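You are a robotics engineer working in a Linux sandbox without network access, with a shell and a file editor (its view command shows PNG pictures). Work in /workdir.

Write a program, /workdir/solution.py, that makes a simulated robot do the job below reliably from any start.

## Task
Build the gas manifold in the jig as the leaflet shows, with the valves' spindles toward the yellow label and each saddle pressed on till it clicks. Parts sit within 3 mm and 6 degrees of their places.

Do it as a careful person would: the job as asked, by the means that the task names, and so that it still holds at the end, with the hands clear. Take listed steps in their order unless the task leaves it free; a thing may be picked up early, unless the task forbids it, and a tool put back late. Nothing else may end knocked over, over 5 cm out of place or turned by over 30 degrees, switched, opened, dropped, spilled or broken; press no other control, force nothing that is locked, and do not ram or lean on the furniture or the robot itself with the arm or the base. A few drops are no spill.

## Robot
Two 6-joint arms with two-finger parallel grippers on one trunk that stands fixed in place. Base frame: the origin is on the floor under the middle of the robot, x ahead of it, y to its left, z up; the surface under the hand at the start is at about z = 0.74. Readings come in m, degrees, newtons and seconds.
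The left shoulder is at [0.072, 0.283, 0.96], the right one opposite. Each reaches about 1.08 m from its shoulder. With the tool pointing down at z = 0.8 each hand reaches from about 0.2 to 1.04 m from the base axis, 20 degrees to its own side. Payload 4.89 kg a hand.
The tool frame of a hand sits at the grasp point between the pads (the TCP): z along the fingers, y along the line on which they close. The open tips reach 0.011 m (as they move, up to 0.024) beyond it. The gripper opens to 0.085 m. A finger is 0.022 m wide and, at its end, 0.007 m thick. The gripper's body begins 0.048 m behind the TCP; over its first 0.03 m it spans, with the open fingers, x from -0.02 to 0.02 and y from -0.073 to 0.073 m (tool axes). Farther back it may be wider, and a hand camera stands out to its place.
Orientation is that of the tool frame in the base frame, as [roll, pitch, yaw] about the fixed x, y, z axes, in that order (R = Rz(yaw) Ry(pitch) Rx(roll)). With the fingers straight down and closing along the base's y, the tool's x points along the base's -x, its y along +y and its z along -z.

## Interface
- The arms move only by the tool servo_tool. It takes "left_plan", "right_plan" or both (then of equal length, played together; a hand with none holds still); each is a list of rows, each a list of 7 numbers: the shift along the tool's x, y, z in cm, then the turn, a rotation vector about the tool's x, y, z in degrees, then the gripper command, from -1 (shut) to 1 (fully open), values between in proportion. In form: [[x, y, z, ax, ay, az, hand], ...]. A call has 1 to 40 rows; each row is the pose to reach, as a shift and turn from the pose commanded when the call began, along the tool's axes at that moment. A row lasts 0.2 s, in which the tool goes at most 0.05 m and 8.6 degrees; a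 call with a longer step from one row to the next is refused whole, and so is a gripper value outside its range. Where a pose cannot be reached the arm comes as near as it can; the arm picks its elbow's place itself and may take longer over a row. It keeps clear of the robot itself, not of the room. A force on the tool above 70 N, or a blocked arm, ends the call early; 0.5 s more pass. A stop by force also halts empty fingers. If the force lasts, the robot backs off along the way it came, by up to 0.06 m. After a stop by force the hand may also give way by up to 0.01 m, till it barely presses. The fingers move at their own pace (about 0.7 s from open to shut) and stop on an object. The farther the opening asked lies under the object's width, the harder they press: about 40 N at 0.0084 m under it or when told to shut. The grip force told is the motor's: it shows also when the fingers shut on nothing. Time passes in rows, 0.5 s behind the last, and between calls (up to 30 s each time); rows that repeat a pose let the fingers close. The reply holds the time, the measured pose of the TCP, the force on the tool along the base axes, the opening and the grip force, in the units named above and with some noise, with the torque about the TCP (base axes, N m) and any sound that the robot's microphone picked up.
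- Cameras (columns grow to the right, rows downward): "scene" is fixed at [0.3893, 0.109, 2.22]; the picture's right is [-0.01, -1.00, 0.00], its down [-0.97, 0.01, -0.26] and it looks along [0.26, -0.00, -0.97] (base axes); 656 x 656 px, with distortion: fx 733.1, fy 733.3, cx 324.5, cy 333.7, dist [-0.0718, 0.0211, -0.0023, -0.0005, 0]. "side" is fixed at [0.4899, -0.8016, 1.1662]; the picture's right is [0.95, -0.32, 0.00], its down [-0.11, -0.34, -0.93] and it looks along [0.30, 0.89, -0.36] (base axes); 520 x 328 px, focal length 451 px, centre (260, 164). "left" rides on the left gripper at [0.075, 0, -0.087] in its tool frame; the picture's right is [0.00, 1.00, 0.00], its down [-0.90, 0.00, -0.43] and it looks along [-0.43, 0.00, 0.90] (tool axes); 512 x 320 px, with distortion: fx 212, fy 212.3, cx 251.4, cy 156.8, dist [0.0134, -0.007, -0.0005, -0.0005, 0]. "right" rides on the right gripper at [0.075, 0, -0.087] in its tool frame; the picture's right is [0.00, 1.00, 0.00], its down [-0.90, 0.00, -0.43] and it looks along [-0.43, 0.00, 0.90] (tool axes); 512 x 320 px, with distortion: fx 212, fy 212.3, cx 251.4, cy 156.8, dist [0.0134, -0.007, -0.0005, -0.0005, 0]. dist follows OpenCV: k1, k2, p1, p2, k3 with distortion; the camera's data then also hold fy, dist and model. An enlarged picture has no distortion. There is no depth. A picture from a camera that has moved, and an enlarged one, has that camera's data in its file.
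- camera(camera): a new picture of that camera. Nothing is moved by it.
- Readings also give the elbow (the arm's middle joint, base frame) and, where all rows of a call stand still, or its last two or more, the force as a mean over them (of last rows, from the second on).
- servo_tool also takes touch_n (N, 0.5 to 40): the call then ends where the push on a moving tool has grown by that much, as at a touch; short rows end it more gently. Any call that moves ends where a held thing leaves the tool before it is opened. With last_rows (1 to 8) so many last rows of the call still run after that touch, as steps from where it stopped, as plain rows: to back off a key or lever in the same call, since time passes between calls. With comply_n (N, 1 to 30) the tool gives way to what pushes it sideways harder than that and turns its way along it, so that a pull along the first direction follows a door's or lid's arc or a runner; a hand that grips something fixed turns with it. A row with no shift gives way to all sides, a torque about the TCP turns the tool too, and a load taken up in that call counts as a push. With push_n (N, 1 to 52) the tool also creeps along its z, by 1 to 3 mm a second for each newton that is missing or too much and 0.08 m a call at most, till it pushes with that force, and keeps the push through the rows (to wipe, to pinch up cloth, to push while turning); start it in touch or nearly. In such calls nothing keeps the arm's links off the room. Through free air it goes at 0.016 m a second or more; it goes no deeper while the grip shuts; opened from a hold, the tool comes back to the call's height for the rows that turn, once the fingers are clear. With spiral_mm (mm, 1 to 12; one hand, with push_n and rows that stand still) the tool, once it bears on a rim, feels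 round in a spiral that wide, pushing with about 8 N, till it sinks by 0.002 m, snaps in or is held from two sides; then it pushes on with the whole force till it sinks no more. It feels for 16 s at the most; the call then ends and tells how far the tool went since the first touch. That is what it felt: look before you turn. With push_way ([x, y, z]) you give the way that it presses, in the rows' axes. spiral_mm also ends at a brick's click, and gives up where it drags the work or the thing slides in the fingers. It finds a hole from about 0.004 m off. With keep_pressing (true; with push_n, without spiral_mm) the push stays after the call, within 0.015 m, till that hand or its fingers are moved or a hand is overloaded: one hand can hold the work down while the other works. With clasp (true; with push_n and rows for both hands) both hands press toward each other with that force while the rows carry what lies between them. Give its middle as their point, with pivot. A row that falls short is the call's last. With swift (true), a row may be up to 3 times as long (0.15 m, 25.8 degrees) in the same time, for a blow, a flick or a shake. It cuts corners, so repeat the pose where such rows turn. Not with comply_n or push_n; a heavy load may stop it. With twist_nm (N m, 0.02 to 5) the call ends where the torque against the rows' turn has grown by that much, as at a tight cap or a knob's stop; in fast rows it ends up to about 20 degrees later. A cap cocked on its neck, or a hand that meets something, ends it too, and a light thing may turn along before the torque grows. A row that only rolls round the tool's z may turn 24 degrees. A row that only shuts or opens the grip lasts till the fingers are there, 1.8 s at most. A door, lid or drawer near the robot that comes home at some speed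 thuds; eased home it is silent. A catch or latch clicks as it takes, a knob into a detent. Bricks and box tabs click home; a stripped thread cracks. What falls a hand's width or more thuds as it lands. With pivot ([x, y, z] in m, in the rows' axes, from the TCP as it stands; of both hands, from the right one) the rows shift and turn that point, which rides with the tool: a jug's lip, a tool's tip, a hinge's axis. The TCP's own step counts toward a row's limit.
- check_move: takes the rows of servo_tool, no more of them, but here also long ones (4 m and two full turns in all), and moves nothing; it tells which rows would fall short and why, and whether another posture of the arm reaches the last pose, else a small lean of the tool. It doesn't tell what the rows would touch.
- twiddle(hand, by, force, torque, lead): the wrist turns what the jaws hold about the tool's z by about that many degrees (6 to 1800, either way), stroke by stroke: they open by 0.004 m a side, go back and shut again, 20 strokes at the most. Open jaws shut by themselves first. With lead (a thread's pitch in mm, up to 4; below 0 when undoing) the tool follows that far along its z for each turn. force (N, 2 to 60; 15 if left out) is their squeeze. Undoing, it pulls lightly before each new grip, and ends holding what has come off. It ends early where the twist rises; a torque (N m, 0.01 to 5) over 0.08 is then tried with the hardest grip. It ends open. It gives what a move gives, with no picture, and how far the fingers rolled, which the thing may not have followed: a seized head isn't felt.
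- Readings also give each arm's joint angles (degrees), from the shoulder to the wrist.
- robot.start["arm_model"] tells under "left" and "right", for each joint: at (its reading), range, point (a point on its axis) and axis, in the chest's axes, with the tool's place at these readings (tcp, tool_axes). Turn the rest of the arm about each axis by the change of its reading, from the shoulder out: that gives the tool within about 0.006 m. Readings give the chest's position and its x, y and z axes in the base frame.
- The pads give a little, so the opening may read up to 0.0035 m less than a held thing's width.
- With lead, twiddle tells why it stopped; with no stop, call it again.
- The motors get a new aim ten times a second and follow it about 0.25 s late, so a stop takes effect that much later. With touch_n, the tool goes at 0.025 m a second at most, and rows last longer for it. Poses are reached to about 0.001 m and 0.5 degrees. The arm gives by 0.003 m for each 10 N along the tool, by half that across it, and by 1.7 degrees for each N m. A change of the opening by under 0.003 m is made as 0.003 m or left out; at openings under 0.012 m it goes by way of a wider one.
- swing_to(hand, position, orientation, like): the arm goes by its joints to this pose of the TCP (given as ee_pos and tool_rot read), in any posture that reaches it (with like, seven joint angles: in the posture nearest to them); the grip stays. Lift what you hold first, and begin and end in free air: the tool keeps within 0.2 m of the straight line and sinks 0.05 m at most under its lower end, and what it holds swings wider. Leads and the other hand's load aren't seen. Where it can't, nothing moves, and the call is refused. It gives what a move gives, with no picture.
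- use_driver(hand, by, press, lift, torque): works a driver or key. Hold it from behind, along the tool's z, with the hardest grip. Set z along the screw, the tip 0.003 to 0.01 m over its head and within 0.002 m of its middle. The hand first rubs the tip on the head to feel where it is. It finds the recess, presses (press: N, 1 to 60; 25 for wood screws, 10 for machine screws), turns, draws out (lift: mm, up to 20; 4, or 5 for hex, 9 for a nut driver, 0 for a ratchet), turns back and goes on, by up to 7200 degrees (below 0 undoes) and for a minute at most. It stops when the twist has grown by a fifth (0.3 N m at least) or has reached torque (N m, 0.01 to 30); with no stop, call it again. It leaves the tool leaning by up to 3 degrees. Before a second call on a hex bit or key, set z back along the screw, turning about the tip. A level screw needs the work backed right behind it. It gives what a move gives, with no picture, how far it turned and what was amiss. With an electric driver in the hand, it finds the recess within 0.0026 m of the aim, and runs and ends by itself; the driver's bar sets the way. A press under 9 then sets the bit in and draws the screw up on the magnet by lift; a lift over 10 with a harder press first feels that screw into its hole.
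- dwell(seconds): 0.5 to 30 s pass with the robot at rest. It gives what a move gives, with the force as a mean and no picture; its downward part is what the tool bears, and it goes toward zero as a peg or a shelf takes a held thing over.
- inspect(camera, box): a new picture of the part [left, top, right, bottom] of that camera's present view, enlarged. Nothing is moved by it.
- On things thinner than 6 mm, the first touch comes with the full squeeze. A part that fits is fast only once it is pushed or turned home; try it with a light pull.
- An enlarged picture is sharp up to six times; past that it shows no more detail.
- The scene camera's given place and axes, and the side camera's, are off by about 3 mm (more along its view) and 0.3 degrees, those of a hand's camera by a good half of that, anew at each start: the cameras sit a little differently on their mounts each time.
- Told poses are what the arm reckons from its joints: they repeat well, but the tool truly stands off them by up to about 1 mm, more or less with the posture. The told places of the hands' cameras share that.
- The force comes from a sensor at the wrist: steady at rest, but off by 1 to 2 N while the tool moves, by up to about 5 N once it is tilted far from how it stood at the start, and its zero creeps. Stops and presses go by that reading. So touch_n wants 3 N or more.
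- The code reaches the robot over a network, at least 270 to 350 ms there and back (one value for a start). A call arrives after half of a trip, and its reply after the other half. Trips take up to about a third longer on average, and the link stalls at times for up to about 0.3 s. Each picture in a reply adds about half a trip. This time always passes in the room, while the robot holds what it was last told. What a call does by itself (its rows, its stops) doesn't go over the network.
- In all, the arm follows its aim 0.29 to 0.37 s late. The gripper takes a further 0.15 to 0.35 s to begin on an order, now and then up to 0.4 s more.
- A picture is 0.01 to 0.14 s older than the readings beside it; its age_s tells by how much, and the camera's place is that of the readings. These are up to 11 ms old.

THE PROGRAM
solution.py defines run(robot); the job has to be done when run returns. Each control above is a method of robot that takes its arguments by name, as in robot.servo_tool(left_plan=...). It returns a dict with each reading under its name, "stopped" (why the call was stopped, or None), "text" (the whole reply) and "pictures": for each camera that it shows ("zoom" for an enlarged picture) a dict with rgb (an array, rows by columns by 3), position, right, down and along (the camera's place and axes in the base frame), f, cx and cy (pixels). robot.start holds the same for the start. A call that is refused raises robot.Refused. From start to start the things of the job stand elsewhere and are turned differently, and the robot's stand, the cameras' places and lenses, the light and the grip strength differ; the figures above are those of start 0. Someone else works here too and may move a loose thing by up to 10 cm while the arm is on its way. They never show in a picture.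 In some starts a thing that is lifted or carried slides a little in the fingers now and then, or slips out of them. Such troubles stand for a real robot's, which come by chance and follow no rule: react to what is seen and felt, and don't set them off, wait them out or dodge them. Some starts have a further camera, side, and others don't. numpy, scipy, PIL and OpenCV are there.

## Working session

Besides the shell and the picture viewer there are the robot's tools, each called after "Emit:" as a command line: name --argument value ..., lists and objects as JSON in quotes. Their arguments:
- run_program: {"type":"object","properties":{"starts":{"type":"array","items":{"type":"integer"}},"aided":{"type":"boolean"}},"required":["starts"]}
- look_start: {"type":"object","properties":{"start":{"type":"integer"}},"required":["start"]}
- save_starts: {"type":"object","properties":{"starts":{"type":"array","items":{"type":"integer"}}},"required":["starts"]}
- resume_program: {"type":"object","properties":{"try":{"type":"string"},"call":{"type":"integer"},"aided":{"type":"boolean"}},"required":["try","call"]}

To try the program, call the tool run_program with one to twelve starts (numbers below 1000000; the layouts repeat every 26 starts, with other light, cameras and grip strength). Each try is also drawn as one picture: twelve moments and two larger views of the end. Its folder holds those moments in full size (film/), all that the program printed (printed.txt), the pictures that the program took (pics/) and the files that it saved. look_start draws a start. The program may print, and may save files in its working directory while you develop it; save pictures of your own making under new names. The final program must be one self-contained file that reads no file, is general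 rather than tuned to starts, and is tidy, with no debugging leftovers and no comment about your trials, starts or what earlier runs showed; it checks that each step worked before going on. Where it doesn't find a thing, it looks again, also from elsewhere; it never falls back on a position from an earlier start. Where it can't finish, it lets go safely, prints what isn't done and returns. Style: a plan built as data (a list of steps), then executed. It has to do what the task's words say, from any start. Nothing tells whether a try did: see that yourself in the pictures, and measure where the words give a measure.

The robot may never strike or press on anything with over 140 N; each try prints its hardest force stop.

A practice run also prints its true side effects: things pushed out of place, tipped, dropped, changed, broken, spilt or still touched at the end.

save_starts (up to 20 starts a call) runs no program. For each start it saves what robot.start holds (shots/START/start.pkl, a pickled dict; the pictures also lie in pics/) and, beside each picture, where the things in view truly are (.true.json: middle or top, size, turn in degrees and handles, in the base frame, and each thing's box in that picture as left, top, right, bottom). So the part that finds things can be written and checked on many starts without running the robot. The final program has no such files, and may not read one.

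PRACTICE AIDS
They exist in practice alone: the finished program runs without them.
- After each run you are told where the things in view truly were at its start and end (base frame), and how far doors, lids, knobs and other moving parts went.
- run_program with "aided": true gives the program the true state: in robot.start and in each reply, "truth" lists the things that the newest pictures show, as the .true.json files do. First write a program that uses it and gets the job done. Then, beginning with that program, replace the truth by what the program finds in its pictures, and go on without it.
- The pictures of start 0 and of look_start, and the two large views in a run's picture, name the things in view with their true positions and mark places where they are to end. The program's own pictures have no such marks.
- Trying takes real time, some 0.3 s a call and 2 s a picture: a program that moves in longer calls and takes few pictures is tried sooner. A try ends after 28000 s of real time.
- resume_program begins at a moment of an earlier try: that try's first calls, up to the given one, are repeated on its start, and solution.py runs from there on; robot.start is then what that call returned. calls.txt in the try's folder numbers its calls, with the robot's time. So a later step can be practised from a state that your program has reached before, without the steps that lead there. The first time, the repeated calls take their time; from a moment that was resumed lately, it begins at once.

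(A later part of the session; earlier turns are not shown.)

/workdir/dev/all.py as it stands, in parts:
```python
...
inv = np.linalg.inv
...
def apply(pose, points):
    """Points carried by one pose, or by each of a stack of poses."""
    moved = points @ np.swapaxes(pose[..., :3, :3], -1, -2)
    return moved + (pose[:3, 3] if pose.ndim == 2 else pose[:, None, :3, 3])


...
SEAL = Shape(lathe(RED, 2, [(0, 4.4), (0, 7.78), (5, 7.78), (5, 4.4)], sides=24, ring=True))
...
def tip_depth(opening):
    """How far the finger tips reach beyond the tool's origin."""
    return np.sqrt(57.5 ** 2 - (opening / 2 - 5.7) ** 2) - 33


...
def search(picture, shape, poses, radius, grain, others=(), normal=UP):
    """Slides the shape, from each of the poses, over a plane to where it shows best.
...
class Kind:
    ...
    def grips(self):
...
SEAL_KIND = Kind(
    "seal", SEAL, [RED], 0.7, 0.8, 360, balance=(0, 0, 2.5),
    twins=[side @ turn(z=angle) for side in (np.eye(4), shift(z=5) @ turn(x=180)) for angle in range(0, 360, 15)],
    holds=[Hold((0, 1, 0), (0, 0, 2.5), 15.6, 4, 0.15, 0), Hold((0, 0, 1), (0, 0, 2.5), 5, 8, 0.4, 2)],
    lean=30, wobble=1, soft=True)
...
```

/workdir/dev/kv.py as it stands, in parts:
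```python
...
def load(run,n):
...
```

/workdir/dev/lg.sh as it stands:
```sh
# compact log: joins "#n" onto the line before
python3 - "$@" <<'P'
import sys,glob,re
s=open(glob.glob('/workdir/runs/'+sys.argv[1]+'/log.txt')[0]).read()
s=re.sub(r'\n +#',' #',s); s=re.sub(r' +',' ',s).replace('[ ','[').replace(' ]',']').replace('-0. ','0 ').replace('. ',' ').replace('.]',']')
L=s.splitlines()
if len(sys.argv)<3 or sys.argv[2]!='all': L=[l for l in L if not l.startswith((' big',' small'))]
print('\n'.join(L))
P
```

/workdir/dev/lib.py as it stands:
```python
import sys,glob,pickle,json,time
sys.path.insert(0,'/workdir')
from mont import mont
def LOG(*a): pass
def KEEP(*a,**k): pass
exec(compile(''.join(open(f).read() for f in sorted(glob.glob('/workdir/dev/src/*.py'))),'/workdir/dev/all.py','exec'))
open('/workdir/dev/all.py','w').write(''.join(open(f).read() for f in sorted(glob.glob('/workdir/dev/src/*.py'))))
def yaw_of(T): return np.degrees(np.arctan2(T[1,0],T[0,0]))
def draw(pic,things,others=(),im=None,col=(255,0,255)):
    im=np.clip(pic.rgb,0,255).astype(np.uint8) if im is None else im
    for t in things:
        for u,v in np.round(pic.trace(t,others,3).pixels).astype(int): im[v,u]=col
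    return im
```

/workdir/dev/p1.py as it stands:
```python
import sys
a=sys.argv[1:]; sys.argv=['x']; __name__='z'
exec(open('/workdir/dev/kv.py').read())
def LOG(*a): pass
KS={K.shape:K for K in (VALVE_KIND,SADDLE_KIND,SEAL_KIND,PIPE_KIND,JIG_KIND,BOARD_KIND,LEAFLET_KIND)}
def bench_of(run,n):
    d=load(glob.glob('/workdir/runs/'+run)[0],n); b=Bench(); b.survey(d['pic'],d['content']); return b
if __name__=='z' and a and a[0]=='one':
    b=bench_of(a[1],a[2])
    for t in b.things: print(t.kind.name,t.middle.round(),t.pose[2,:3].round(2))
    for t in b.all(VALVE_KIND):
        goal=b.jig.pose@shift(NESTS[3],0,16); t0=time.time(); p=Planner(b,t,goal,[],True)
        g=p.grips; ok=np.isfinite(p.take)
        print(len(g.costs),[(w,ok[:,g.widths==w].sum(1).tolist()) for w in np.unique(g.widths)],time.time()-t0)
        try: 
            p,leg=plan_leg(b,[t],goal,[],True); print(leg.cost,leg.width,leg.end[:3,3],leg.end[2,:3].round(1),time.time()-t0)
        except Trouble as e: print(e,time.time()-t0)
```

```bash
cd /workdir; ls runs/037_start132 | grep -v pkl; grep -h " pinch" runs/037_*/log.txt | awk '{printf "%s/%s/%s  ", $2,$3,$4} END{print ""}'; sh dev/lg.sh 037_start132 | sed -n '/seal 4/,/pipe on/p' | cut -c1-230 | head -80
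```

```text
calls.txt
film
film.png
log.txt
pics
printed.txt
solution.py
1.3/15.6/4.5  0.6/15.2/0.7  0.6/15.2/0.0  1.0/15.2/3.1  0.7/15.2/0.2  1.1/15.2/3.6  0.6/14.8/0.4  0.9/14.8/0.3  1.2/15.2/1.9  1.2/15.2/4.1  0.7/15.2/0.0  1.1/15.2/2.9  1.3/15.6/3.7  0.8/15.6/0.9  1.3/15.6/3.6  0.8/15.6/3.8  0.3/15.6/1.0  0.3/15.6/0.0  0.7/15.6/2.4  0.7/15.3/0.0  1.2/14.7/1.7  1.3/15.6/2.9  1.3/15.2/1.9  1.3/15.2/2.3  1.3/15.2/2.5  1.3/15.2/2.5  1.3/15.2/1.0  1.3/15.2/1.9  1.3/14.9/2.2  1.3/14.4/0.6  1.3/14.7/1.6  1.3/14.7/2.5  1.3/15.7/5.8  0.3/15.7/0.9  1.3/15.1/3.7  0.8/15.1/0.5  1.1/15.1/2.9  1.1/15.1/4.5  0.4/15.1/0.9  0.4/15.7/0.3  0.8/14.8/2.4  0.8/15.7/1.9  1.3/15.5/2.8  1.3/15.2/3.2  0.9/15.2/2.6  0.9/15.5/3.1  0.6/15.5/0.6  0.6/15.2/1.5  1.3/14.5/0.3  1.6/15.1/5.3  0.8/15.1/0.5  1.1/15.1/2.5  1.1/15.7/1.7  1.1/15.1/2.3  1.1/14.5/1.1  
LEG t 286.4 seal 4 on its spigot R [959 -308] w 15.6 c 2.4 tilt [30 30] 
 look seal 0.89 [-0.6 -0.1 0] [0.1 0 -0.7] #30
 pinch 1.1 14.5 1.1
 shut 14.5 1.1 [0.1 0.9 0.4]
 hand 0.32 [1.6 0.5 0.3] [-0.1 -2.3 0] 13.9 #31
 aside True 13.899999999999999 [824 -9 853]
 lowered [0.1 -0.1 -0.5] [0.3, -0.2, 4.3]
TROUBLE seal 4 on its spigot: the seal isn't in the fingers as it should be
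 leaflet 0.97 1070 [2.1 3.1]
 stray 0.0 [830 47 796] #33
 stray 0.79 [952 -307 754]
 examine seal [953 -305 757] 3 0.94 428 ([953.3, -304.9, 757.9], [-0.94, 0.33, 0.0]) #34
LEG t 396.9 seal 4 on its spigot R [956 -306] w 15.6 c 6.9 tilt [60 -30] 
 look seal 0.65 [-0.5 0.1 -0.1] [0 -0.1 -0.2] #35
 look seal 0.63 [-0.4 0.2 -0.2] [-0.1 -0.2 -0.2] #36
TROUBLE seal 4 on its spigot: the seal isn't where it was
 leaflet 0.97 1075 [0 0]
 stray 0.0 [826 47 800] #38
 stray 0.79 [952 -307 754]
 examine seal [953 -305 757] 3 0.91 415 ([953.2, -305.2, 757.8], [-0.95, 0.32, 0.0]) #39
LEG t 487.6 seal 4 on its spigot R [956 -306] w 15.6 c 8.6 tilt [-30 60] 
 look seal 0.65 [0 0.5 -0.1] [0 -0.1 -3.6] #40
 look seal 0.64 [0.6 0.2 -0.7] [-0.2 -0.8 -0.8] #41
TROUBLE seal 4 on its spigot: the seal isn't where it was
 leaflet 0.77 772 [2.3 -3]
 stray 0.0 [770 -73 744] #43
 stray 0.89 [953 -304 759]
 examine seal [953 -305 758] 3 0.9 367 ([953.1, -305.0, 757.7], [-0.87, 0.5, 0.0]) #44
LEG t 603.4 seal 4 on its spigot R [956 -306] w 15.6 c 9.8 tilt [60 -30] 
 look seal 0.68 [-0.3 0.2 -0.1] [0 -0.1 -0.5] #45
 shut 12.5 0.7 [0.4 -0.2 -0.4]
 hand 0.06 [7.2 0.1 3.7] [0 1 -0] 12.5 #46
 aside True 12.5 [816 1 851]
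 lowered [0 0.2 -2] [2.7, 1.8, 3.3]
TROUBLE seal 4 on its spigot: the seal isn't in the fingers as it should be
 leaflet 0.58 321 [-4 2.6]
 stray 0.0 [770 -73 744] #48
 stray 0.91 [955 -304 758]
 examine seal [955 -306 758] 3 0.88 355 ([955.1, -305.7, 757.7], [-0.9, 0.44, 0.0]) #49
LEG t 747.1 seal 4 on its spigot R [957 -307] w 15.6 c 12.9 tilt [60 -30] 
 look seal 0.68 [-0.1 0.3 -0.1] [0 -0.1 -1.1] #50
 shut 12.5 0.1 [-0.2 -0.5 -0.3]
 hand 0.03 [8.3 0.2 3] [0 0.8 -0.1] 12.5 #51
 aside True 12.5 [818 2 850]
 lowered [-0.1 0.1 -0.8] [2.2, 1.6, 3.2]
TROUBLE seal 4 on its spigot: the seal isn't in the fingers as it should be
 leaflet 0.97 1032 [2 0.3]
 stray 0.0 [830 47 796] #53
 stray 0.79 [956 -308 753]
 examine seal [957 -306 758] 3 0.9 408 ([957.0, -305.9, 758.1], [-0.97, 0.22, 0.01]) #54
LEG t 871.4 seal 4 on its spigot R [959 -307] w 15.6 c 15.7 tilt [60 -30] 
 look seal 0.63 [-0.4 -0.1 -0.1] [0 0 -0.1] #55
 look seal 0.76 [0.1 -0.2 -1.4] [0 0 0.1] #56
 shut 12.5 0.6 [0.5 -1 -0.7]
 hand 0.09 [7.9 0 3.8] [0 -2.1 -0] 11.9 #57
 aside True 11.9 [818 1 850]
 lowered [-0.4 0.1 -1] [2.3, 1.5, 2.4]
TROUBLE seal 4 on its spigot: the seal isn't in the fingers as it should be
 leaflet 0.49 119 [-2.3 0.9]
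 stray 0.0 [770 -73 744] #59
 stray 0.72 [958 -307 758]
 examine seal [958 -307 757] 3 0.97 478 ([957.5, -307.3, 758.4], [0.98, -0.19, -0.01]) #60
LEG t 1013.0 seal 4 on its spigot R [960 -307] w 15.6 c 12.2 tilt [-31 60] 
 look seal 0.57 [-0.8 -0.1 -0.1] [0 -0.2 -2.6] #61
 look seal 0.71 [0.6 0 -1.2] [0 -0.6 -0.9] #62
 shut 12.5 0.5 [-1.6 -0.5 -1.8]
 hand 0.56 [0.9 0.3 0.6] [-0.2 4.7 -0.3] 12.5 #63
 look valve 0.82 [0.3 -0.2 -0.1] [0.1 0.2 0.2] #64
 lowered [-0.1 0.1 -1.5] [1.7, 1.5, 2.3]
 look seal 0.91 [0.3 0.2 0.1] [-0.8 -1.8 0.7] #65
 leaflet 0.96 1045 [0.8 -0.5]
LEG t 1053.7 pipe on the valves L [695 158] w 16.24 c 0.0 tilt [15 15] 
```

```bash
cd /workdir; python3 dev/kv.py 037_start132 a 4 400 30 31 35 36 45 46 51 57 61 62 63 65
```

```text
(no output)
```

View /workdir/v/a.png

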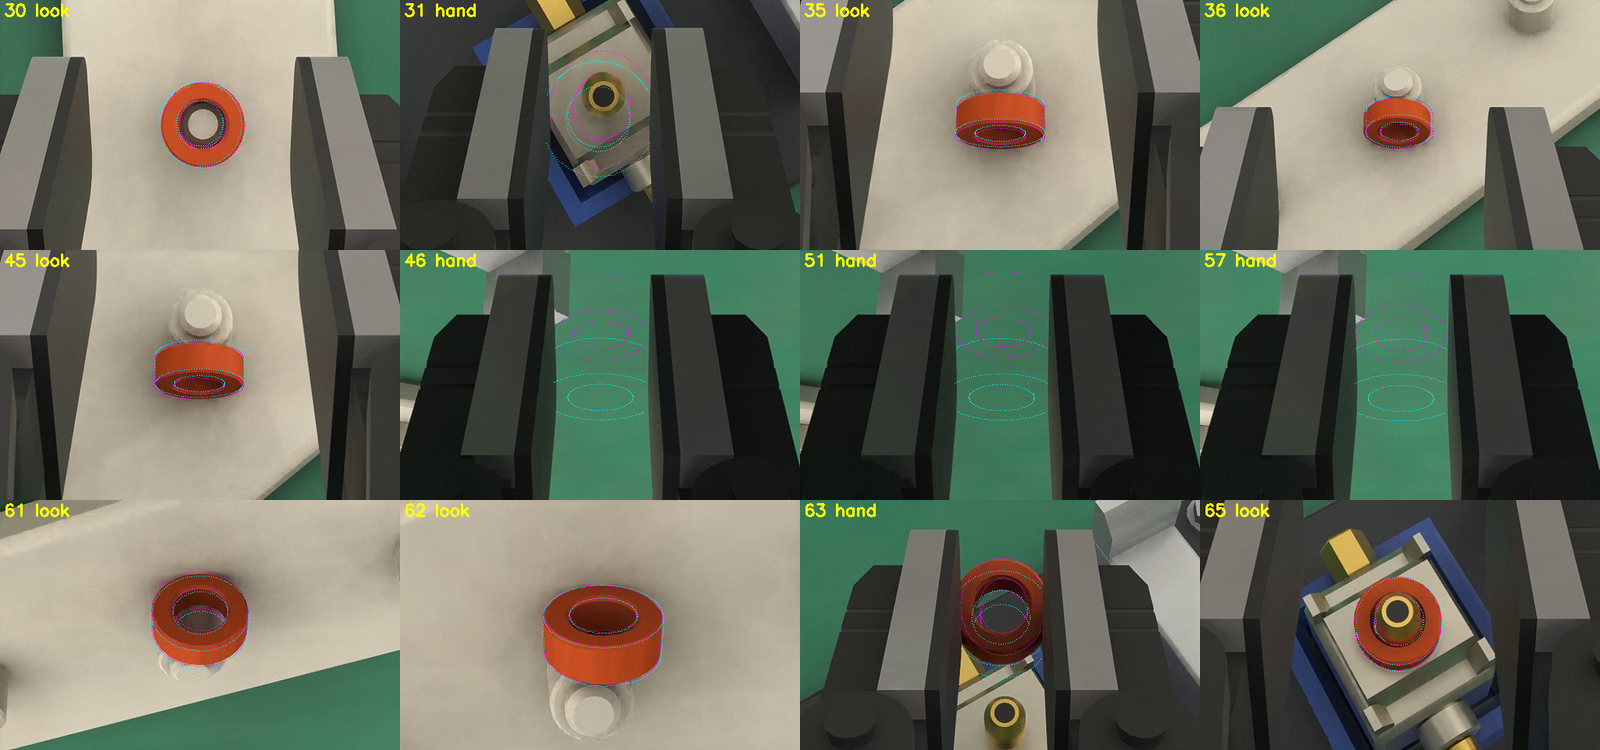

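```bash
cd /workdir; cat > /tmp/g.py <<'EOF'
import sys; sys.argv=['x']
exec(open('/workdir/dev/p1.py').read())
import pickle
for run,ns in (('037_start132',(31,46,51,57,63)),):
  for n in ns:
    d=pickle.load(open('/workdir/runs/%s/k%03d.pkl'%(run,n),'rb'))
    T=inv(d['tool'])@d['prior']; F=inv(d['tool'])@d['thing'][1]
    print(n,'planned centre',apply(T,SEAL.middle).round(1),'axis',T[:3,2].round(2),'tip',round(tip_depth(15.6),1),'fit',apply(F,SEAL.middle).round(1))
EOF
python3 /tmp/g.py; cat dev/q6.py; cat dev/q5.py
```

```text
31 planned centre [-4. -0. 22.] axis [ 0.5   0.   -0.87] tip 24.5 fit [-2.5  0.5 22.1]
46 planned centre [-8.  0. 25.] axis [-0.5  -0.   -0.87] tip 24.5 fit [-0.7  0.1 28.8]
51 planned centre [-8. -0. 25.] axis [-0.5  -0.   -0.87] tip 24.5 fit [ 0.4  0.2 28.1]
57 planned centre [-8.  0. 25.] axis [-0.5  -0.   -0.87] tip 24.5 fit [-0.3 -0.  28.5]
63 planned centre [-8.  0. 25.] axis [ 0.87  0.   -0.5 ] tip 24.5 fit [-6.6  0.4 26.2]
import glob,re,sys,numpy as np
rows=[]
for r in sorted(glob.glob('/workdir/runs/0[123]*/log.txt')):
    run=r.split('/')[-2]
    if run[:3] not in ('017','018','023','030','035','036',*sys.argv[1:]): continue
    s=open(r).read(); k=0
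    for leg in s.split('LEG t')[1:]:
        if leg.split()[1]!='seal' or 'ROUGH' in leg.split('\n')[0]: continue
        m=re.search(r' shut ([\d.]+) ([\d.]+)',leg)
        if not m: continue
        k+=1
        rows.append((run,k,float(m[1]),float(m[2]),'left the tool' in leg))
R=np.array([r[1:] for r in rows],float)
for lo,hi in ((0,1),(1,2.5),(2.5,4),(4,6),(6,10),(10,99)):
    i=(R[:,2]>=lo)&(R[:,2]<hi); print('force',lo,hi,int(R[i,3].sum()),'/',i.sum(),'w',R[i,1].mean().round(1))
for k in range(1,7): i=R[:,0]==k; print('nth',k,int(R[i,3].sum()),'/',i.sum())
print([r[:4] for r in rows if r[4]])
import glob,re,sys,numpy as np
from collections import Counter
C=Counter()
for r in sorted(glob.glob('/workdir/runs/0[123]*/log.txt')):
    run=r.split('/')[-2]
    if run[:3] not in ('017','018','023','030','031','035',*sys.argv[1:]): continue
    out=[]
    for leg in open(r).read().split('LEG t')[1:]:
        k=leg.split()[1]; k='saddle' if k.startswith('saddle') else k
        if ' shut ' not in leg and 'left the tool' not in leg: continue
        C[k,'n']+=1
        m=re.search(r' hand ([\d.]+) \[(.*?)\] \[(.*?)\]',leg)
        if 'left the tool' in leg:
            C[k,'lost']+=1; out.append(k[:3]+':LOST'+('(grip)' if ' shut ' not in leg else '(late)' if m else ''))
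        elif m:
            t=np.array(m[2].split(),float); a=np.array(m[3].split(),float)
            if np.linalg.norm(t)>2.2 or np.linalg.norm(a)>5.5 or float(m[1])<0.5: C[k,'slid']+=1; out.append('%s:%s%s%s'%(k[:3],t.round().astype(int).tolist(),round(a[1]),'?' if float(m[1])<0.55 else ''))
    if out: print(run,*[o.replace(' ','') for o in out])
print(sorted(C.items()))
```

```bash
cd /workdir; cat > dev/q7.py <<'EOF'
import glob,re,sys,numpy as np,pickle
sys.argv=['x']+sys.argv[1:]; A=sys.argv[1:]; sys.argv=['x']
exec(open('/workdir/dev/p1.py').read())
rows=[]
for r in sorted(glob.glob('/workdir/runs/0*/log.txt')):
    run=r.split('/')[-2]
    if run[:3] not in ('017','018','023','030','031','035','036',*A): continue
    for leg in open(r).read().split('LEG t')[1:]:
        if leg.split()[1]!='seal' or 'ROUGH' in leg.split('\n')[0]: continue
        m=re.search(r' shut ([\d.]+) ([\d.]+)',leg)
        if not m: continue
        h=re.search(r' hand ([\d.]+) .*\n +#(\d+)',leg); c=(np.nan,)*3
        if h:
            try:
                d=pickle.load(open('/workdir/runs/%s/k%03d.pkl'%(run,int(h[2])),'rb')); c=apply(inv(d['tool'])@d['prior'],SEAL.middle)
            except Exception as e: pass
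        rows.append((run,float(m[1]),float(m[2]),'left the tool' in leg,"isn't in the fingers" in leg,c[0],c[2]))
R=np.array([r[1:] for r in rows],float)
for lo,hi in ((0,1),(1,2.5),(2.5,4),(4,6),(6,10),(10,99)):
    i=(R[:,1]>=lo)&(R[:,1]<hi); print('force',lo,hi,'told',int(R[i,2].sum()),'silent',int(R[i,3].sum()),'/',i.sum(),'w',R[i,0].mean().round(1))
from collections import Counter
C=Counter(); F=Counter()
for r in rows:
    if r[5]==r[5]: k=(round(r[5]),round(r[6])); C[k]+=1; F[k]+=r[4]
print([(k,F[k],C[k]) for k in sorted(C)])
print([(r[0],r[1],r[2],np.round(r[5:]).tolist()) for r in rows if r[4]])
print([(r[0],r[1],r[2]) for r in rows if r[3]])
EOF
python3 dev/q7.py 037
```

```text
force 0 1 told 0 silent 7 / 28 w 14.1
force 1 2.5 told 0 silent 4 / 81 w 14.0
force 2.5 4 told 1 silent 1 / 49 w 14.5
force 4 6 told 5 silent 0 / 37 w 15.1
force 6 10 told 6 silent 0 / 47 w 15.1
force 10 99 told 3 silent 0 / 32 w 15.1
[((-10, 23), 0, 1), ((-10, 24), 0, 1), ((-10, 25), 0, 1), ((-8, 20), 0, 5), ((-8, 21), 1, 55), ((-8, 22), 0, 52), ((-8, 25), 4, 12), ((-8, 26), 1, 4), ((-4, 22), 1, 26), ((-4, 23), 0, 3), ((-4, 24), 4, 73), ((-4, 25), 0, 2), ((0, 21), 0, 1), ((0, 23), 0, 5), ((0, 24), 0, 1), ((4, 25), 0, 2), ((8, 25), 1, 1), ((8, 26), 0, 1)]
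[('031_start79', 13.2, 2.0, [-4.0, 24.0]), ('031_start79', 12.3, 0.0, [-8.0, 26.0]), ('031_start82', 12.9, 0.9, [-4.0, 24.0]), ('031_start85', 12.9, 2.2, [-4.0, 24.0]), ('031_start85', 12.5, 3.0, [-4.0, 24.0]), ('035_start106', 14.8, 1.0, [-8.0, 25.0]), ('036_start106', 14.0, 0.2, [8.0, 25.0]), ('037_start111', 14.8, 0.3, [-8.0, 21.0]), ('037_start132', 14.5, 1.1, [-4.0, 22.0]), ('037_start132', 12.5, 0.7, [-8.0, 25.0]), ('037_start132', 12.5, 0.1, [-8.0, 25.0]), ('037_start132', 12.5, 0.6, [-8.0, 25.0])]
[('023_start10', 12.3, 4.6), ('030_start138', 14.4, 5.4), ('030_start88', 15.1, 13.9), ('031_start63', 14.8, 6.6), ('031_start63', 14.8, 7.1), ('031_start79', 14.8, 8.2), ('031_start79', 15.7, 9.6), ('031_start79', 12.9, 2.8), ('031_start80', 14.8, 7.5), ('031_start84', 15.2, 11.6), ('035_start106', 14.8, 4.1), ('035_start106', 15.5, 42.8), ('035_start106', 15.5, 5.1), ('036_start106', 15.5, 7.9), ('036_start109', 15.5, 4.7)]
```

```bash
cd /workdir; grep -n -i "squeeze" dev/src_035pre/*.py; cat > /tmp/g.py <<'EOF'
import sys; sys.argv=['x']
exec(open('/workdir/dev/p1.py').read())
g=SEAL_KIND.grips()
from collections import defaultdict
D=defaultdict(list)
for p,w,c,f in zip(*g):
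    T=inv(p); C=apply(T,SEAL.middle); a=round(np.degrees(np.arctan2(T[0,2]*np.sign(T[2,2]+1e-9),abs(T[2,2]))))
    if w>10 and round(C[0]) in(-8,-4,0): D[a,round(C[0])].append('%.0f:%.1f'%(C[2],c))
for k in sorted(D): print(k,*D[k])
EOF
python3 /tmp/g.py
```

```text
dev/src_035pre/40_kinds.py:61:    squeeze: how far under its width the fingers are sent. lean: the best angle between its
dev/src_035pre/40_kinds.py:68:                 balance=None, holds=(), squeeze=10, lean=None, wobble=5, slides=(0,), rivals=(), soft=False):
dev/src_035pre/40_kinds.py:72:        self.holds, self.squeeze, self.lean, self.wobble, self.soft = holds, squeeze, lean, wobble, soft
dev/src_035pre/40_kinds.py:121:    squeeze=1.7, lean=30, wobble=1, soft=True)
dev/src_035pre/90_work.py:298:        arm.grip(leg.width - thing.kind.squeeze * (2 if firm else 1))
(-75, -8) 25:5.9 24:5.6 23:5.2 22:4.8 21:4.6 20:4.5 19:4.5 18:4.5 17:4.5 16:4.5 15:4.5 14:4.5 13:4.5 12:4.5 11:4.5
(-75, -4) 25:5.7 24:5.2 23:4.8 22:4.3 21:4.0 20:3.9 19:3.8 18:3.8 17:3.7
(-75, 0) 25:5.4 24:5.0 23:4.5 22:4.1 21:3.8 20:3.7 19:3.6 18:3.5 17:3.4
(-60, -8) 25:4.7 24:4.3 23:3.9 22:3.5 21:3.3 20:3.2 19:3.2 18:3.2 17:3.2 16:3.2 15:3.2 14:3.2 13:3.2 12:3.2 11:3.2
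(-60, -4) 25:4.4 24:4.0 23:3.5 22:3.1 21:2.8 20:2.7 19:2.6 18:2.5 17:2.4
(-60, 0) 25:4.2 24:3.8 23:3.3 22:2.8 21:2.6 20:2.4 19:2.3 18:2.3 17:2.2
(-45, -8) 25:3.4 24:3.0 23:2.6 22:2.3 21:2.1 20:2.0 19:2.0 18:2.0 17:2.0 16:2.0 15:2.0 14:2.0 13:2.0 12:2.0 11:2.0
(-45, -4) 25:3.1 24:2.8 23:2.3 22:1.9 21:1.6 20:1.4 19:1.3 18:1.3 17:1.2
(-45, 0) 25:2.9 24:2.5 23:2.0 22:1.6 21:1.4 20:1.2 19:1.1 18:1.0 17:0.9
(-30, -8) 25:2.1 24:1.7 23:1.4 22:1.1 21:0.8 20:0.7 19:0.7 18:0.7 17:0.7 16:0.7 15:0.7 14:0.7 13:0.7 12:0.7 11:0.7
(-30, -4) 25:1.9 24:1.4 23:1.1 22:0.6 21:0.4 20:0.2 19:0.1 18:0.0 17:-0.1
(-30, 0) 25:1.6 24:1.2 23:0.8 22:0.4 21:0.1 20:-0.1 19:-0.2 18:-0.2 17:-0.3
(-15, -8) 25:3.3 24:2.9 23:2.6 22:2.3 21:2.0 20:1.9 19:1.9 18:1.9 17:1.9 16:1.9 15:1.9 14:1.9 13:1.9 12:1.9 11:1.9
(-15, -4) 25:3.0 24:2.6 23:2.4 22:2.0 21:1.6 20:1.4 19:1.3 18:1.3 17:1.2
(-15, 0) 25:2.8 24:2.4 23:2.1 22:1.7 21:1.4 20:1.2 19:1.1 18:1.0 17:0.9
(0, -8) 25:4.6 24:4.4 23:3.9 22:3.7 21:3.3 20:3.3 19:3.3 18:3.3 17:3.3 16:3.3 15:3.3 14:3.3 13:3.3 12:3.3 11:3.3
(0, -4) 25:4.2 24:4.0 23:3.5 22:3.2 21:2.7 20:2.6 19:2.5 18:2.4
(0, 0) 25:4.0 24:3.7 23:3.2 22:3.0 21:2.4 20:2.3 19:2.3 18:2.2
(15, -8) 25:3.3 24:3.0 23:2.7 22:2.4 21:2.0 20:1.9 19:1.9 18:1.9 17:1.9 16:1.9 15:1.9 14:1.9 13:1.9 12:1.9 11:1.9
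(15, -4) 25:3.0 24:2.6 23:2.4 22:2.0 21:1.6 20:1.4 19:1.3 18:1.3 17:1.2
(15, 0) 25:2.8 24:2.4 23:2.1 22:1.7 21:1.4 20:1.2 19:1.1 18:1.0 17:0.9
(30, -8) 25:2.1 24:1.8 23:1.5 22:1.1 21:0.8 20:0.7 19:0.7 18:0.7 17:0.7 16:0.7 15:0.7 14:0.7 13:0.7 12:0.7 11:0.7
(30, -4) 25:1.9 24:1.4 23:1.1 22:0.6 21:0.4 20:0.2 19:0.1 18:0.0 17:-0.1
(30, 0) 25:1.6 24:1.2 23:0.8 22:0.4 21:0.1 20:-0.1 19:-0.2 18:-0.2 17:-0.3
(45, -8) 25:3.4 24:3.1 23:2.7 22:2.3 21:2.1 20:2.0 19:2.0 18:2.0 17:2.0 16:2.0 15:2.0 14:2.0 13:2.0 12:2.0 11:2.0
(45, -4) 25:3.1 24:2.8 23:2.3 22:1.9 21:1.6 20:1.4 19:1.3 18:1.3 17:1.2
(45, 0) 25:2.9 24:2.5 23:2.0 22:1.6 21:1.4 20:1.2 19:1.1 18:1.0 17:0.9
(60, -8) 25:4.7 24:4.3 23:3.9 22:3.5 21:3.3 20:3.2 19:3.2 18:3.2 17:3.2 16:3.2 15:3.2 14:3.2 13:3.2 12:3.2 11:3.2
(60, -4) 25:4.4 24:4.0 23:3.5 22:3.1 21:2.8 20:2.7 19:2.6 18:2.5 17:2.4
(60, 0) 25:4.2 24:3.8 23:3.3 22:2.8 21:2.6 20:2.4 19:2.3 18:2.3 17:2.2
(75, -8) 24:5.6 23:5.2 22:4.9 21:4.6 20:4.5 19:4.5 18:4.5 17:4.5 16:4.5 15:4.5 14:4.5 13:4.5 12:4.5 11:4.5
(75, -4) 25:5.7 24:5.2 23:4.8 22:4.3 21:4.0 20:3.9 19:3.8 18:3.8 17:3.7
(75, 0) 25:5.4 24:5.0 23:4.5 22:4.1 21:3.8 20:3.7 19:3.6 18:3.5 17:3.4
(90, -8) 24:6.8 23:6.5 22:6.0 21:5.8 20:5.8 19:5.8 18:5.8 17:5.8 16:5.8 15:5.8 14:5.8 13:5.8 12:5.8 11:5.8
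(90, -4) 24:6.4 23:6.1 22:5.5 21:5.2 20:5.1 19:5.0 18:4.9
(90, 0) 24:6.1 23:5.9 22:5.3 21:4.9 20:4.8 19:4.8 18:4.7
```

```bash
cd /workdir; python3 dev/q5.py 037 | tail -32 | cut -c1-200; sed -n 290,300p dev/src_035pre/90_work.py; sed -n 58,73p dev/src_035pre/40_kinds.py
```

```text
018_start26 pip:[-1,0,0]9 pip:[-20,0,-11]-11
018_start31 val:LOST
023_start10 sea:LOST
023_start11 val:[1,0,4]2 val:LOST sad:LOST
023_start52 val:[0,0,3]-1
023_start53 sad:LOST
023_start54 val:[1,0,2]-1 sad:LOST
030_start107 pip:[1,0,2]-1
030_start116 val:LOST sea:[-1,0,0]7 sad:[-2,0,1]6 sad:[2,0,0]0
030_start138 sea:LOST pip:[0,0,3]-1
030_start62 sad:[-2,0,0]-2
030_start88 val:LOST sea:LOST
031_start63 sea:LOST sea:LOST
031_start64 val:[0,0,3]-2 val:[1,0,3]2
031_start78 sad:[0,0,-1]-11
031_start79 sea:[3,0,2]4? sea:LOST sea:LOST sea:[4,0,2]-3? sea:LOST sea:LOST(grip)
031_start80 sea:LOST(late) sad:LOST
031_start81 val:[1,0,4]-2 sad:[-1,0,5]0
031_start82 sea:[3,0,1]1? sad:[0,0,0]-11
031_start84 sea:LOST
031_start85 sea:[2,-1,0]-2? sea:[1,0,0]-6 sea:[2,0,1]-1?
035_start104 val:[0,0,4]-2 sad:[0,0,6]-22?
035_start105 pip:[20,0,6]1
035_start106 sea:LOST(grip) sea:LOST sea:LOST sea:[2,0,0]-3? sea:LOST
035_start109 pip:[19,0,6]2
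035_start63 val:[1,0,12]0 val:LOST val:[1,0,3]-2
035_start80 val:LOST val:LOST pip:[21,0,7]2
037_start111 sea:[4,2,1]4? sad:LOST
037_start113 val:LOST sad:LOST
037_start130 pip:[21,0,6]3
037_start132 sea:[2,0,0]-2? sea:[7,0,4]1? sea:[8,0,3]1? sea:[8,0,4]-2? pip:[21,0,8]1
[(('pipe', 'lost'), 1), (('pipe', 'n'), 59), (('pipe', 'slid'), 9), (('saddle', 'lost'), 7), (('saddle', 'n'), 343), (('saddle', 'slid'), 8), (('seal', 'lost'), 16), (('seal', 'n'), 252), (('seal', 's
        thin = apply(seen, thing.shape.corners)[:, 2].max() < floor + 8
        arm.go(straight(arm.pose, shift(*(HOVER - 8) * way) @ tool))
        if arm.creep(shift(*12 * way) @ tool, shift(*-5 * thin * way) @ tool, 4 if thin else 6):
            if (arm.pose - tool)[:3, 3] @ way > 2.5:
                raise Trouble(f"the hand met something on its way to the {thing.kind.name}")
            if not thin:
                arm.move(1.5 * way)
        firm = leg.rough or any(apart(leg.start, start)[0] < 8 for start in self.missed)
        arm.grip(leg.width - thing.kind.squeeze * (2 if firm else 1))
        LOG(" shut", round(arm.width, 1), self.link.readings[arm.name + "_grasp_force"], (inv(tool) @ arm.pose)[:3, 3].round(1))
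        if not (leg.rough or arm.holds(leg.width)):
    plain: how well it matches in plain view.
    yaw_step: how finely its turn is searched. usual: how it lies at the start.
    twins: turns that leave it the same. holds: pairs of faces to grip it by.
    squeeze: how far under its width the fingers are sent. lean: the best angle between its
    axis and the fingers, if there is one. wobble: how far it is expected to turn between them.
    slides, rivals: shifts along its x, and turns, after which it may look much the same.
    soft: whether a grip squashes it.
    """

    def __init__(self, name, shape, colours, grain, plain, yaw_step, usual=np.eye(4), twins=(np.eye(4),),
                 balance=None, holds=(), squeeze=10, lean=None, wobble=5, slides=(0,), rivals=(), soft=False):
        self.name, self.shape, self.colours = name, shape, colours
        self.grain, self.plain, self.yaw_step = grain, plain, yaw_step
        self.twins, self.slides, self.rivals = twins, slides, rivals
        self.holds, self.squeeze, self.lean, self.wobble, self.soft = holds, squeeze, lean, wobble, soft
        corners = apply(usual, shape.corners)
```

```bash
cd /workdir; for r in 037_start130 037_start132 035_start80 035_start105 035_start109; do echo $r; sh dev/lg.sh $r all | sed -n '/LEG.*pipe on/,/LEG.*saddle 1/p' | cut -c1-200 | head -12; done
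```

```text
037_start130
LEG t 406.2 pipe on the valves L [688 18] w 16.24 c 0.0 tilt [15 15] 
 look pipe 0.98 [-0.4 0.8 -0.4] [0 0 -0.1] #38
 shut 16.8 42.3 [0.1 0 0.5]
 hand 0.82 [20.7 -0.2 5.7] [0 3 0.1] 16.8 #39
 look jig 0.84 [0.3 0.7 0.1] [0 0 0.1] #40
 lowered [0 -0.8 8.5] [0.0, 0.3, 0.6]
 hand 0.96 [-0.4 -0.1 0.5] [0 0.5 -0] 16.8 #41
 look jig 0.87 [0.1 0.4 0.1] [0 0 -0] #42
 lowered [0.3 0.3 -0.6] [0.3, -0.3, -0.2]
 look pipe 0.98 [-0.2 0.1 -0.2] [-0.3 -0.3 0] #43
LEG t 485.5 saddle 1 over its valve R [675 -193] w 25.6 c 4.9 tilt [-45 45] 
037_start132
LEG t 1053.7 pipe on the valves L [695 158] w 16.24 c 0.0 tilt [15 15] 
 look pipe 0.98 [-0.6 1.2 -0.4] [0 0 -0.4] #67
 shut 16.8 38.6 [0.2 0.1 -0.5]
 hand 0.84 [20.9 0.1 7.6] [0 0.9 0.2] 16.8 #68
 look jig 0.85 [-0.2 -0.2 0.1] [0 0 0] #69
 lowered [0.2 0.2 8.4] [-1.3, -1.3, 0.4]
 hand 0.95 [-0.3 -0.1 0.5] [0 -2.2 0.1] 16.8 #70
 look jig 0.89 [0.3 -0.2 0.1] [0 0 0.1] #71
 lowered [0 -0.5 0.4] [-1.5, -1.1, 1.2]
 look pipe 0.98 [0.4 -0.5 0.1] [-0.7 0.1 0] #72
LEG t 1128.1 saddle 1 over its valve L [760 -104] w 25.6 c 4.9 tilt [-45 45] 
035_start80
LEG t 438.4 pipe on the valves L [696 160] w 16.24 c 0.0 tilt [15 15] 
 look pipe 0.98 [-1.1 0.1 -0.3] [0 0 -0.3] #39
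 shut 16.8 24.5 [0 0.2 -0.2]
 hand 0.86 [21.1 0 6.7] [-0.1 2.3 0.4] 16.8 #40
 look jig 0.89 [-0.9 0.2 -0] [0 0 0.2] #41
 lowered [0.5 -0.5 7.6] [-0.5, 0.1, 1.2]
 hand 0.97 [-3.2 -0.1 -1.1] [0.1 -1.4 0.1] 16.8 #42
 look jig 0.93 [0.5 -0.3 -0.1] [0 0 0.1] #43
 lowered [0.1 0 0.5] [0.2, -0.4, 3.0]
 look pipe 0.97 [0.2 -0.3 -0.1] [-0.3 0.1 -0.3] #44
LEG t 513.0 saddle 1 over its valve L [759 -103] w 25.6 c 4.9 tilt [-45 45] 
035_start105
LEG t 407.8 pipe on the valves L [721 -1] w 16.24 c 0.0 tilt [15 15] 
 look pipe 0.98 [0.9 0 -0.5] [-0.1 0 0.1] #40
 shut 16.8 29.6 [0.4 0 0.5]
 hand 0.85 [20.4 -0.1 5.8] [0 1.1 -0.1] 16.8 #41
 look jig 0.83 [0.5 -0.1 -0] [0 0 0.1] #42
 lowered [-0.1 0.6 9.5] [-0.6, 0.0, 0.3]
 hand 0.95 [-0.5 -0.1 -0.3] [0 -2.8 -0.1] 16.8 #43
 look jig 0.86 [-0.3 -0.4 0] [0 0 0] #44
 lowered [0.1 -0.4 0.6] [-2.1, -0.8, 2.5]
 look pipe 0.98 [0.3 -0.4 0.1] [-0.6 0.2 -0.1] #45
LEG t 479.2 saddle 1 over its valve R [865 -483] w 25.6 c 4.9 tilt [-45 45] 
035_start109
LEG t 442.3 pipe on the valves L [696 -185] w 16.24 c 0.0 tilt [15 15] 
 look pipe 0.98 [-0.8 1.3 -1.1] [0.1 0 -0.2] #43
 shut 16.7 33.1 [0.4 -0.1 -0.1]
 hand 0.83 [19.4 0 6.1] [0 1.5 0.2] 16.7 #44
 look jig 0.83 [0.8 0 0.1] [0 0 -0.1] #45
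 lowered [0.2 0.1 8.3] [-0.1, 0.6, 1.1]
 hand 0.95 [-1.9 0 0.1] [-0.1 -1 0.1] 16.7 #46
 look jig 0.89 [-0.3 -0.2 0.1] [0 0 0.1] #47
 lowered [-0.1 -0.7 -0] [-0.5, 0.6, 1.7]
 look pipe 0.97 [0 -0.3 -0.1] [-0.8 0.6 -0.2] #48
LEG t 503.8 saddle 1 over its valve L [703 199] w 25.6 c 4.9 tilt [45 -45] 
```

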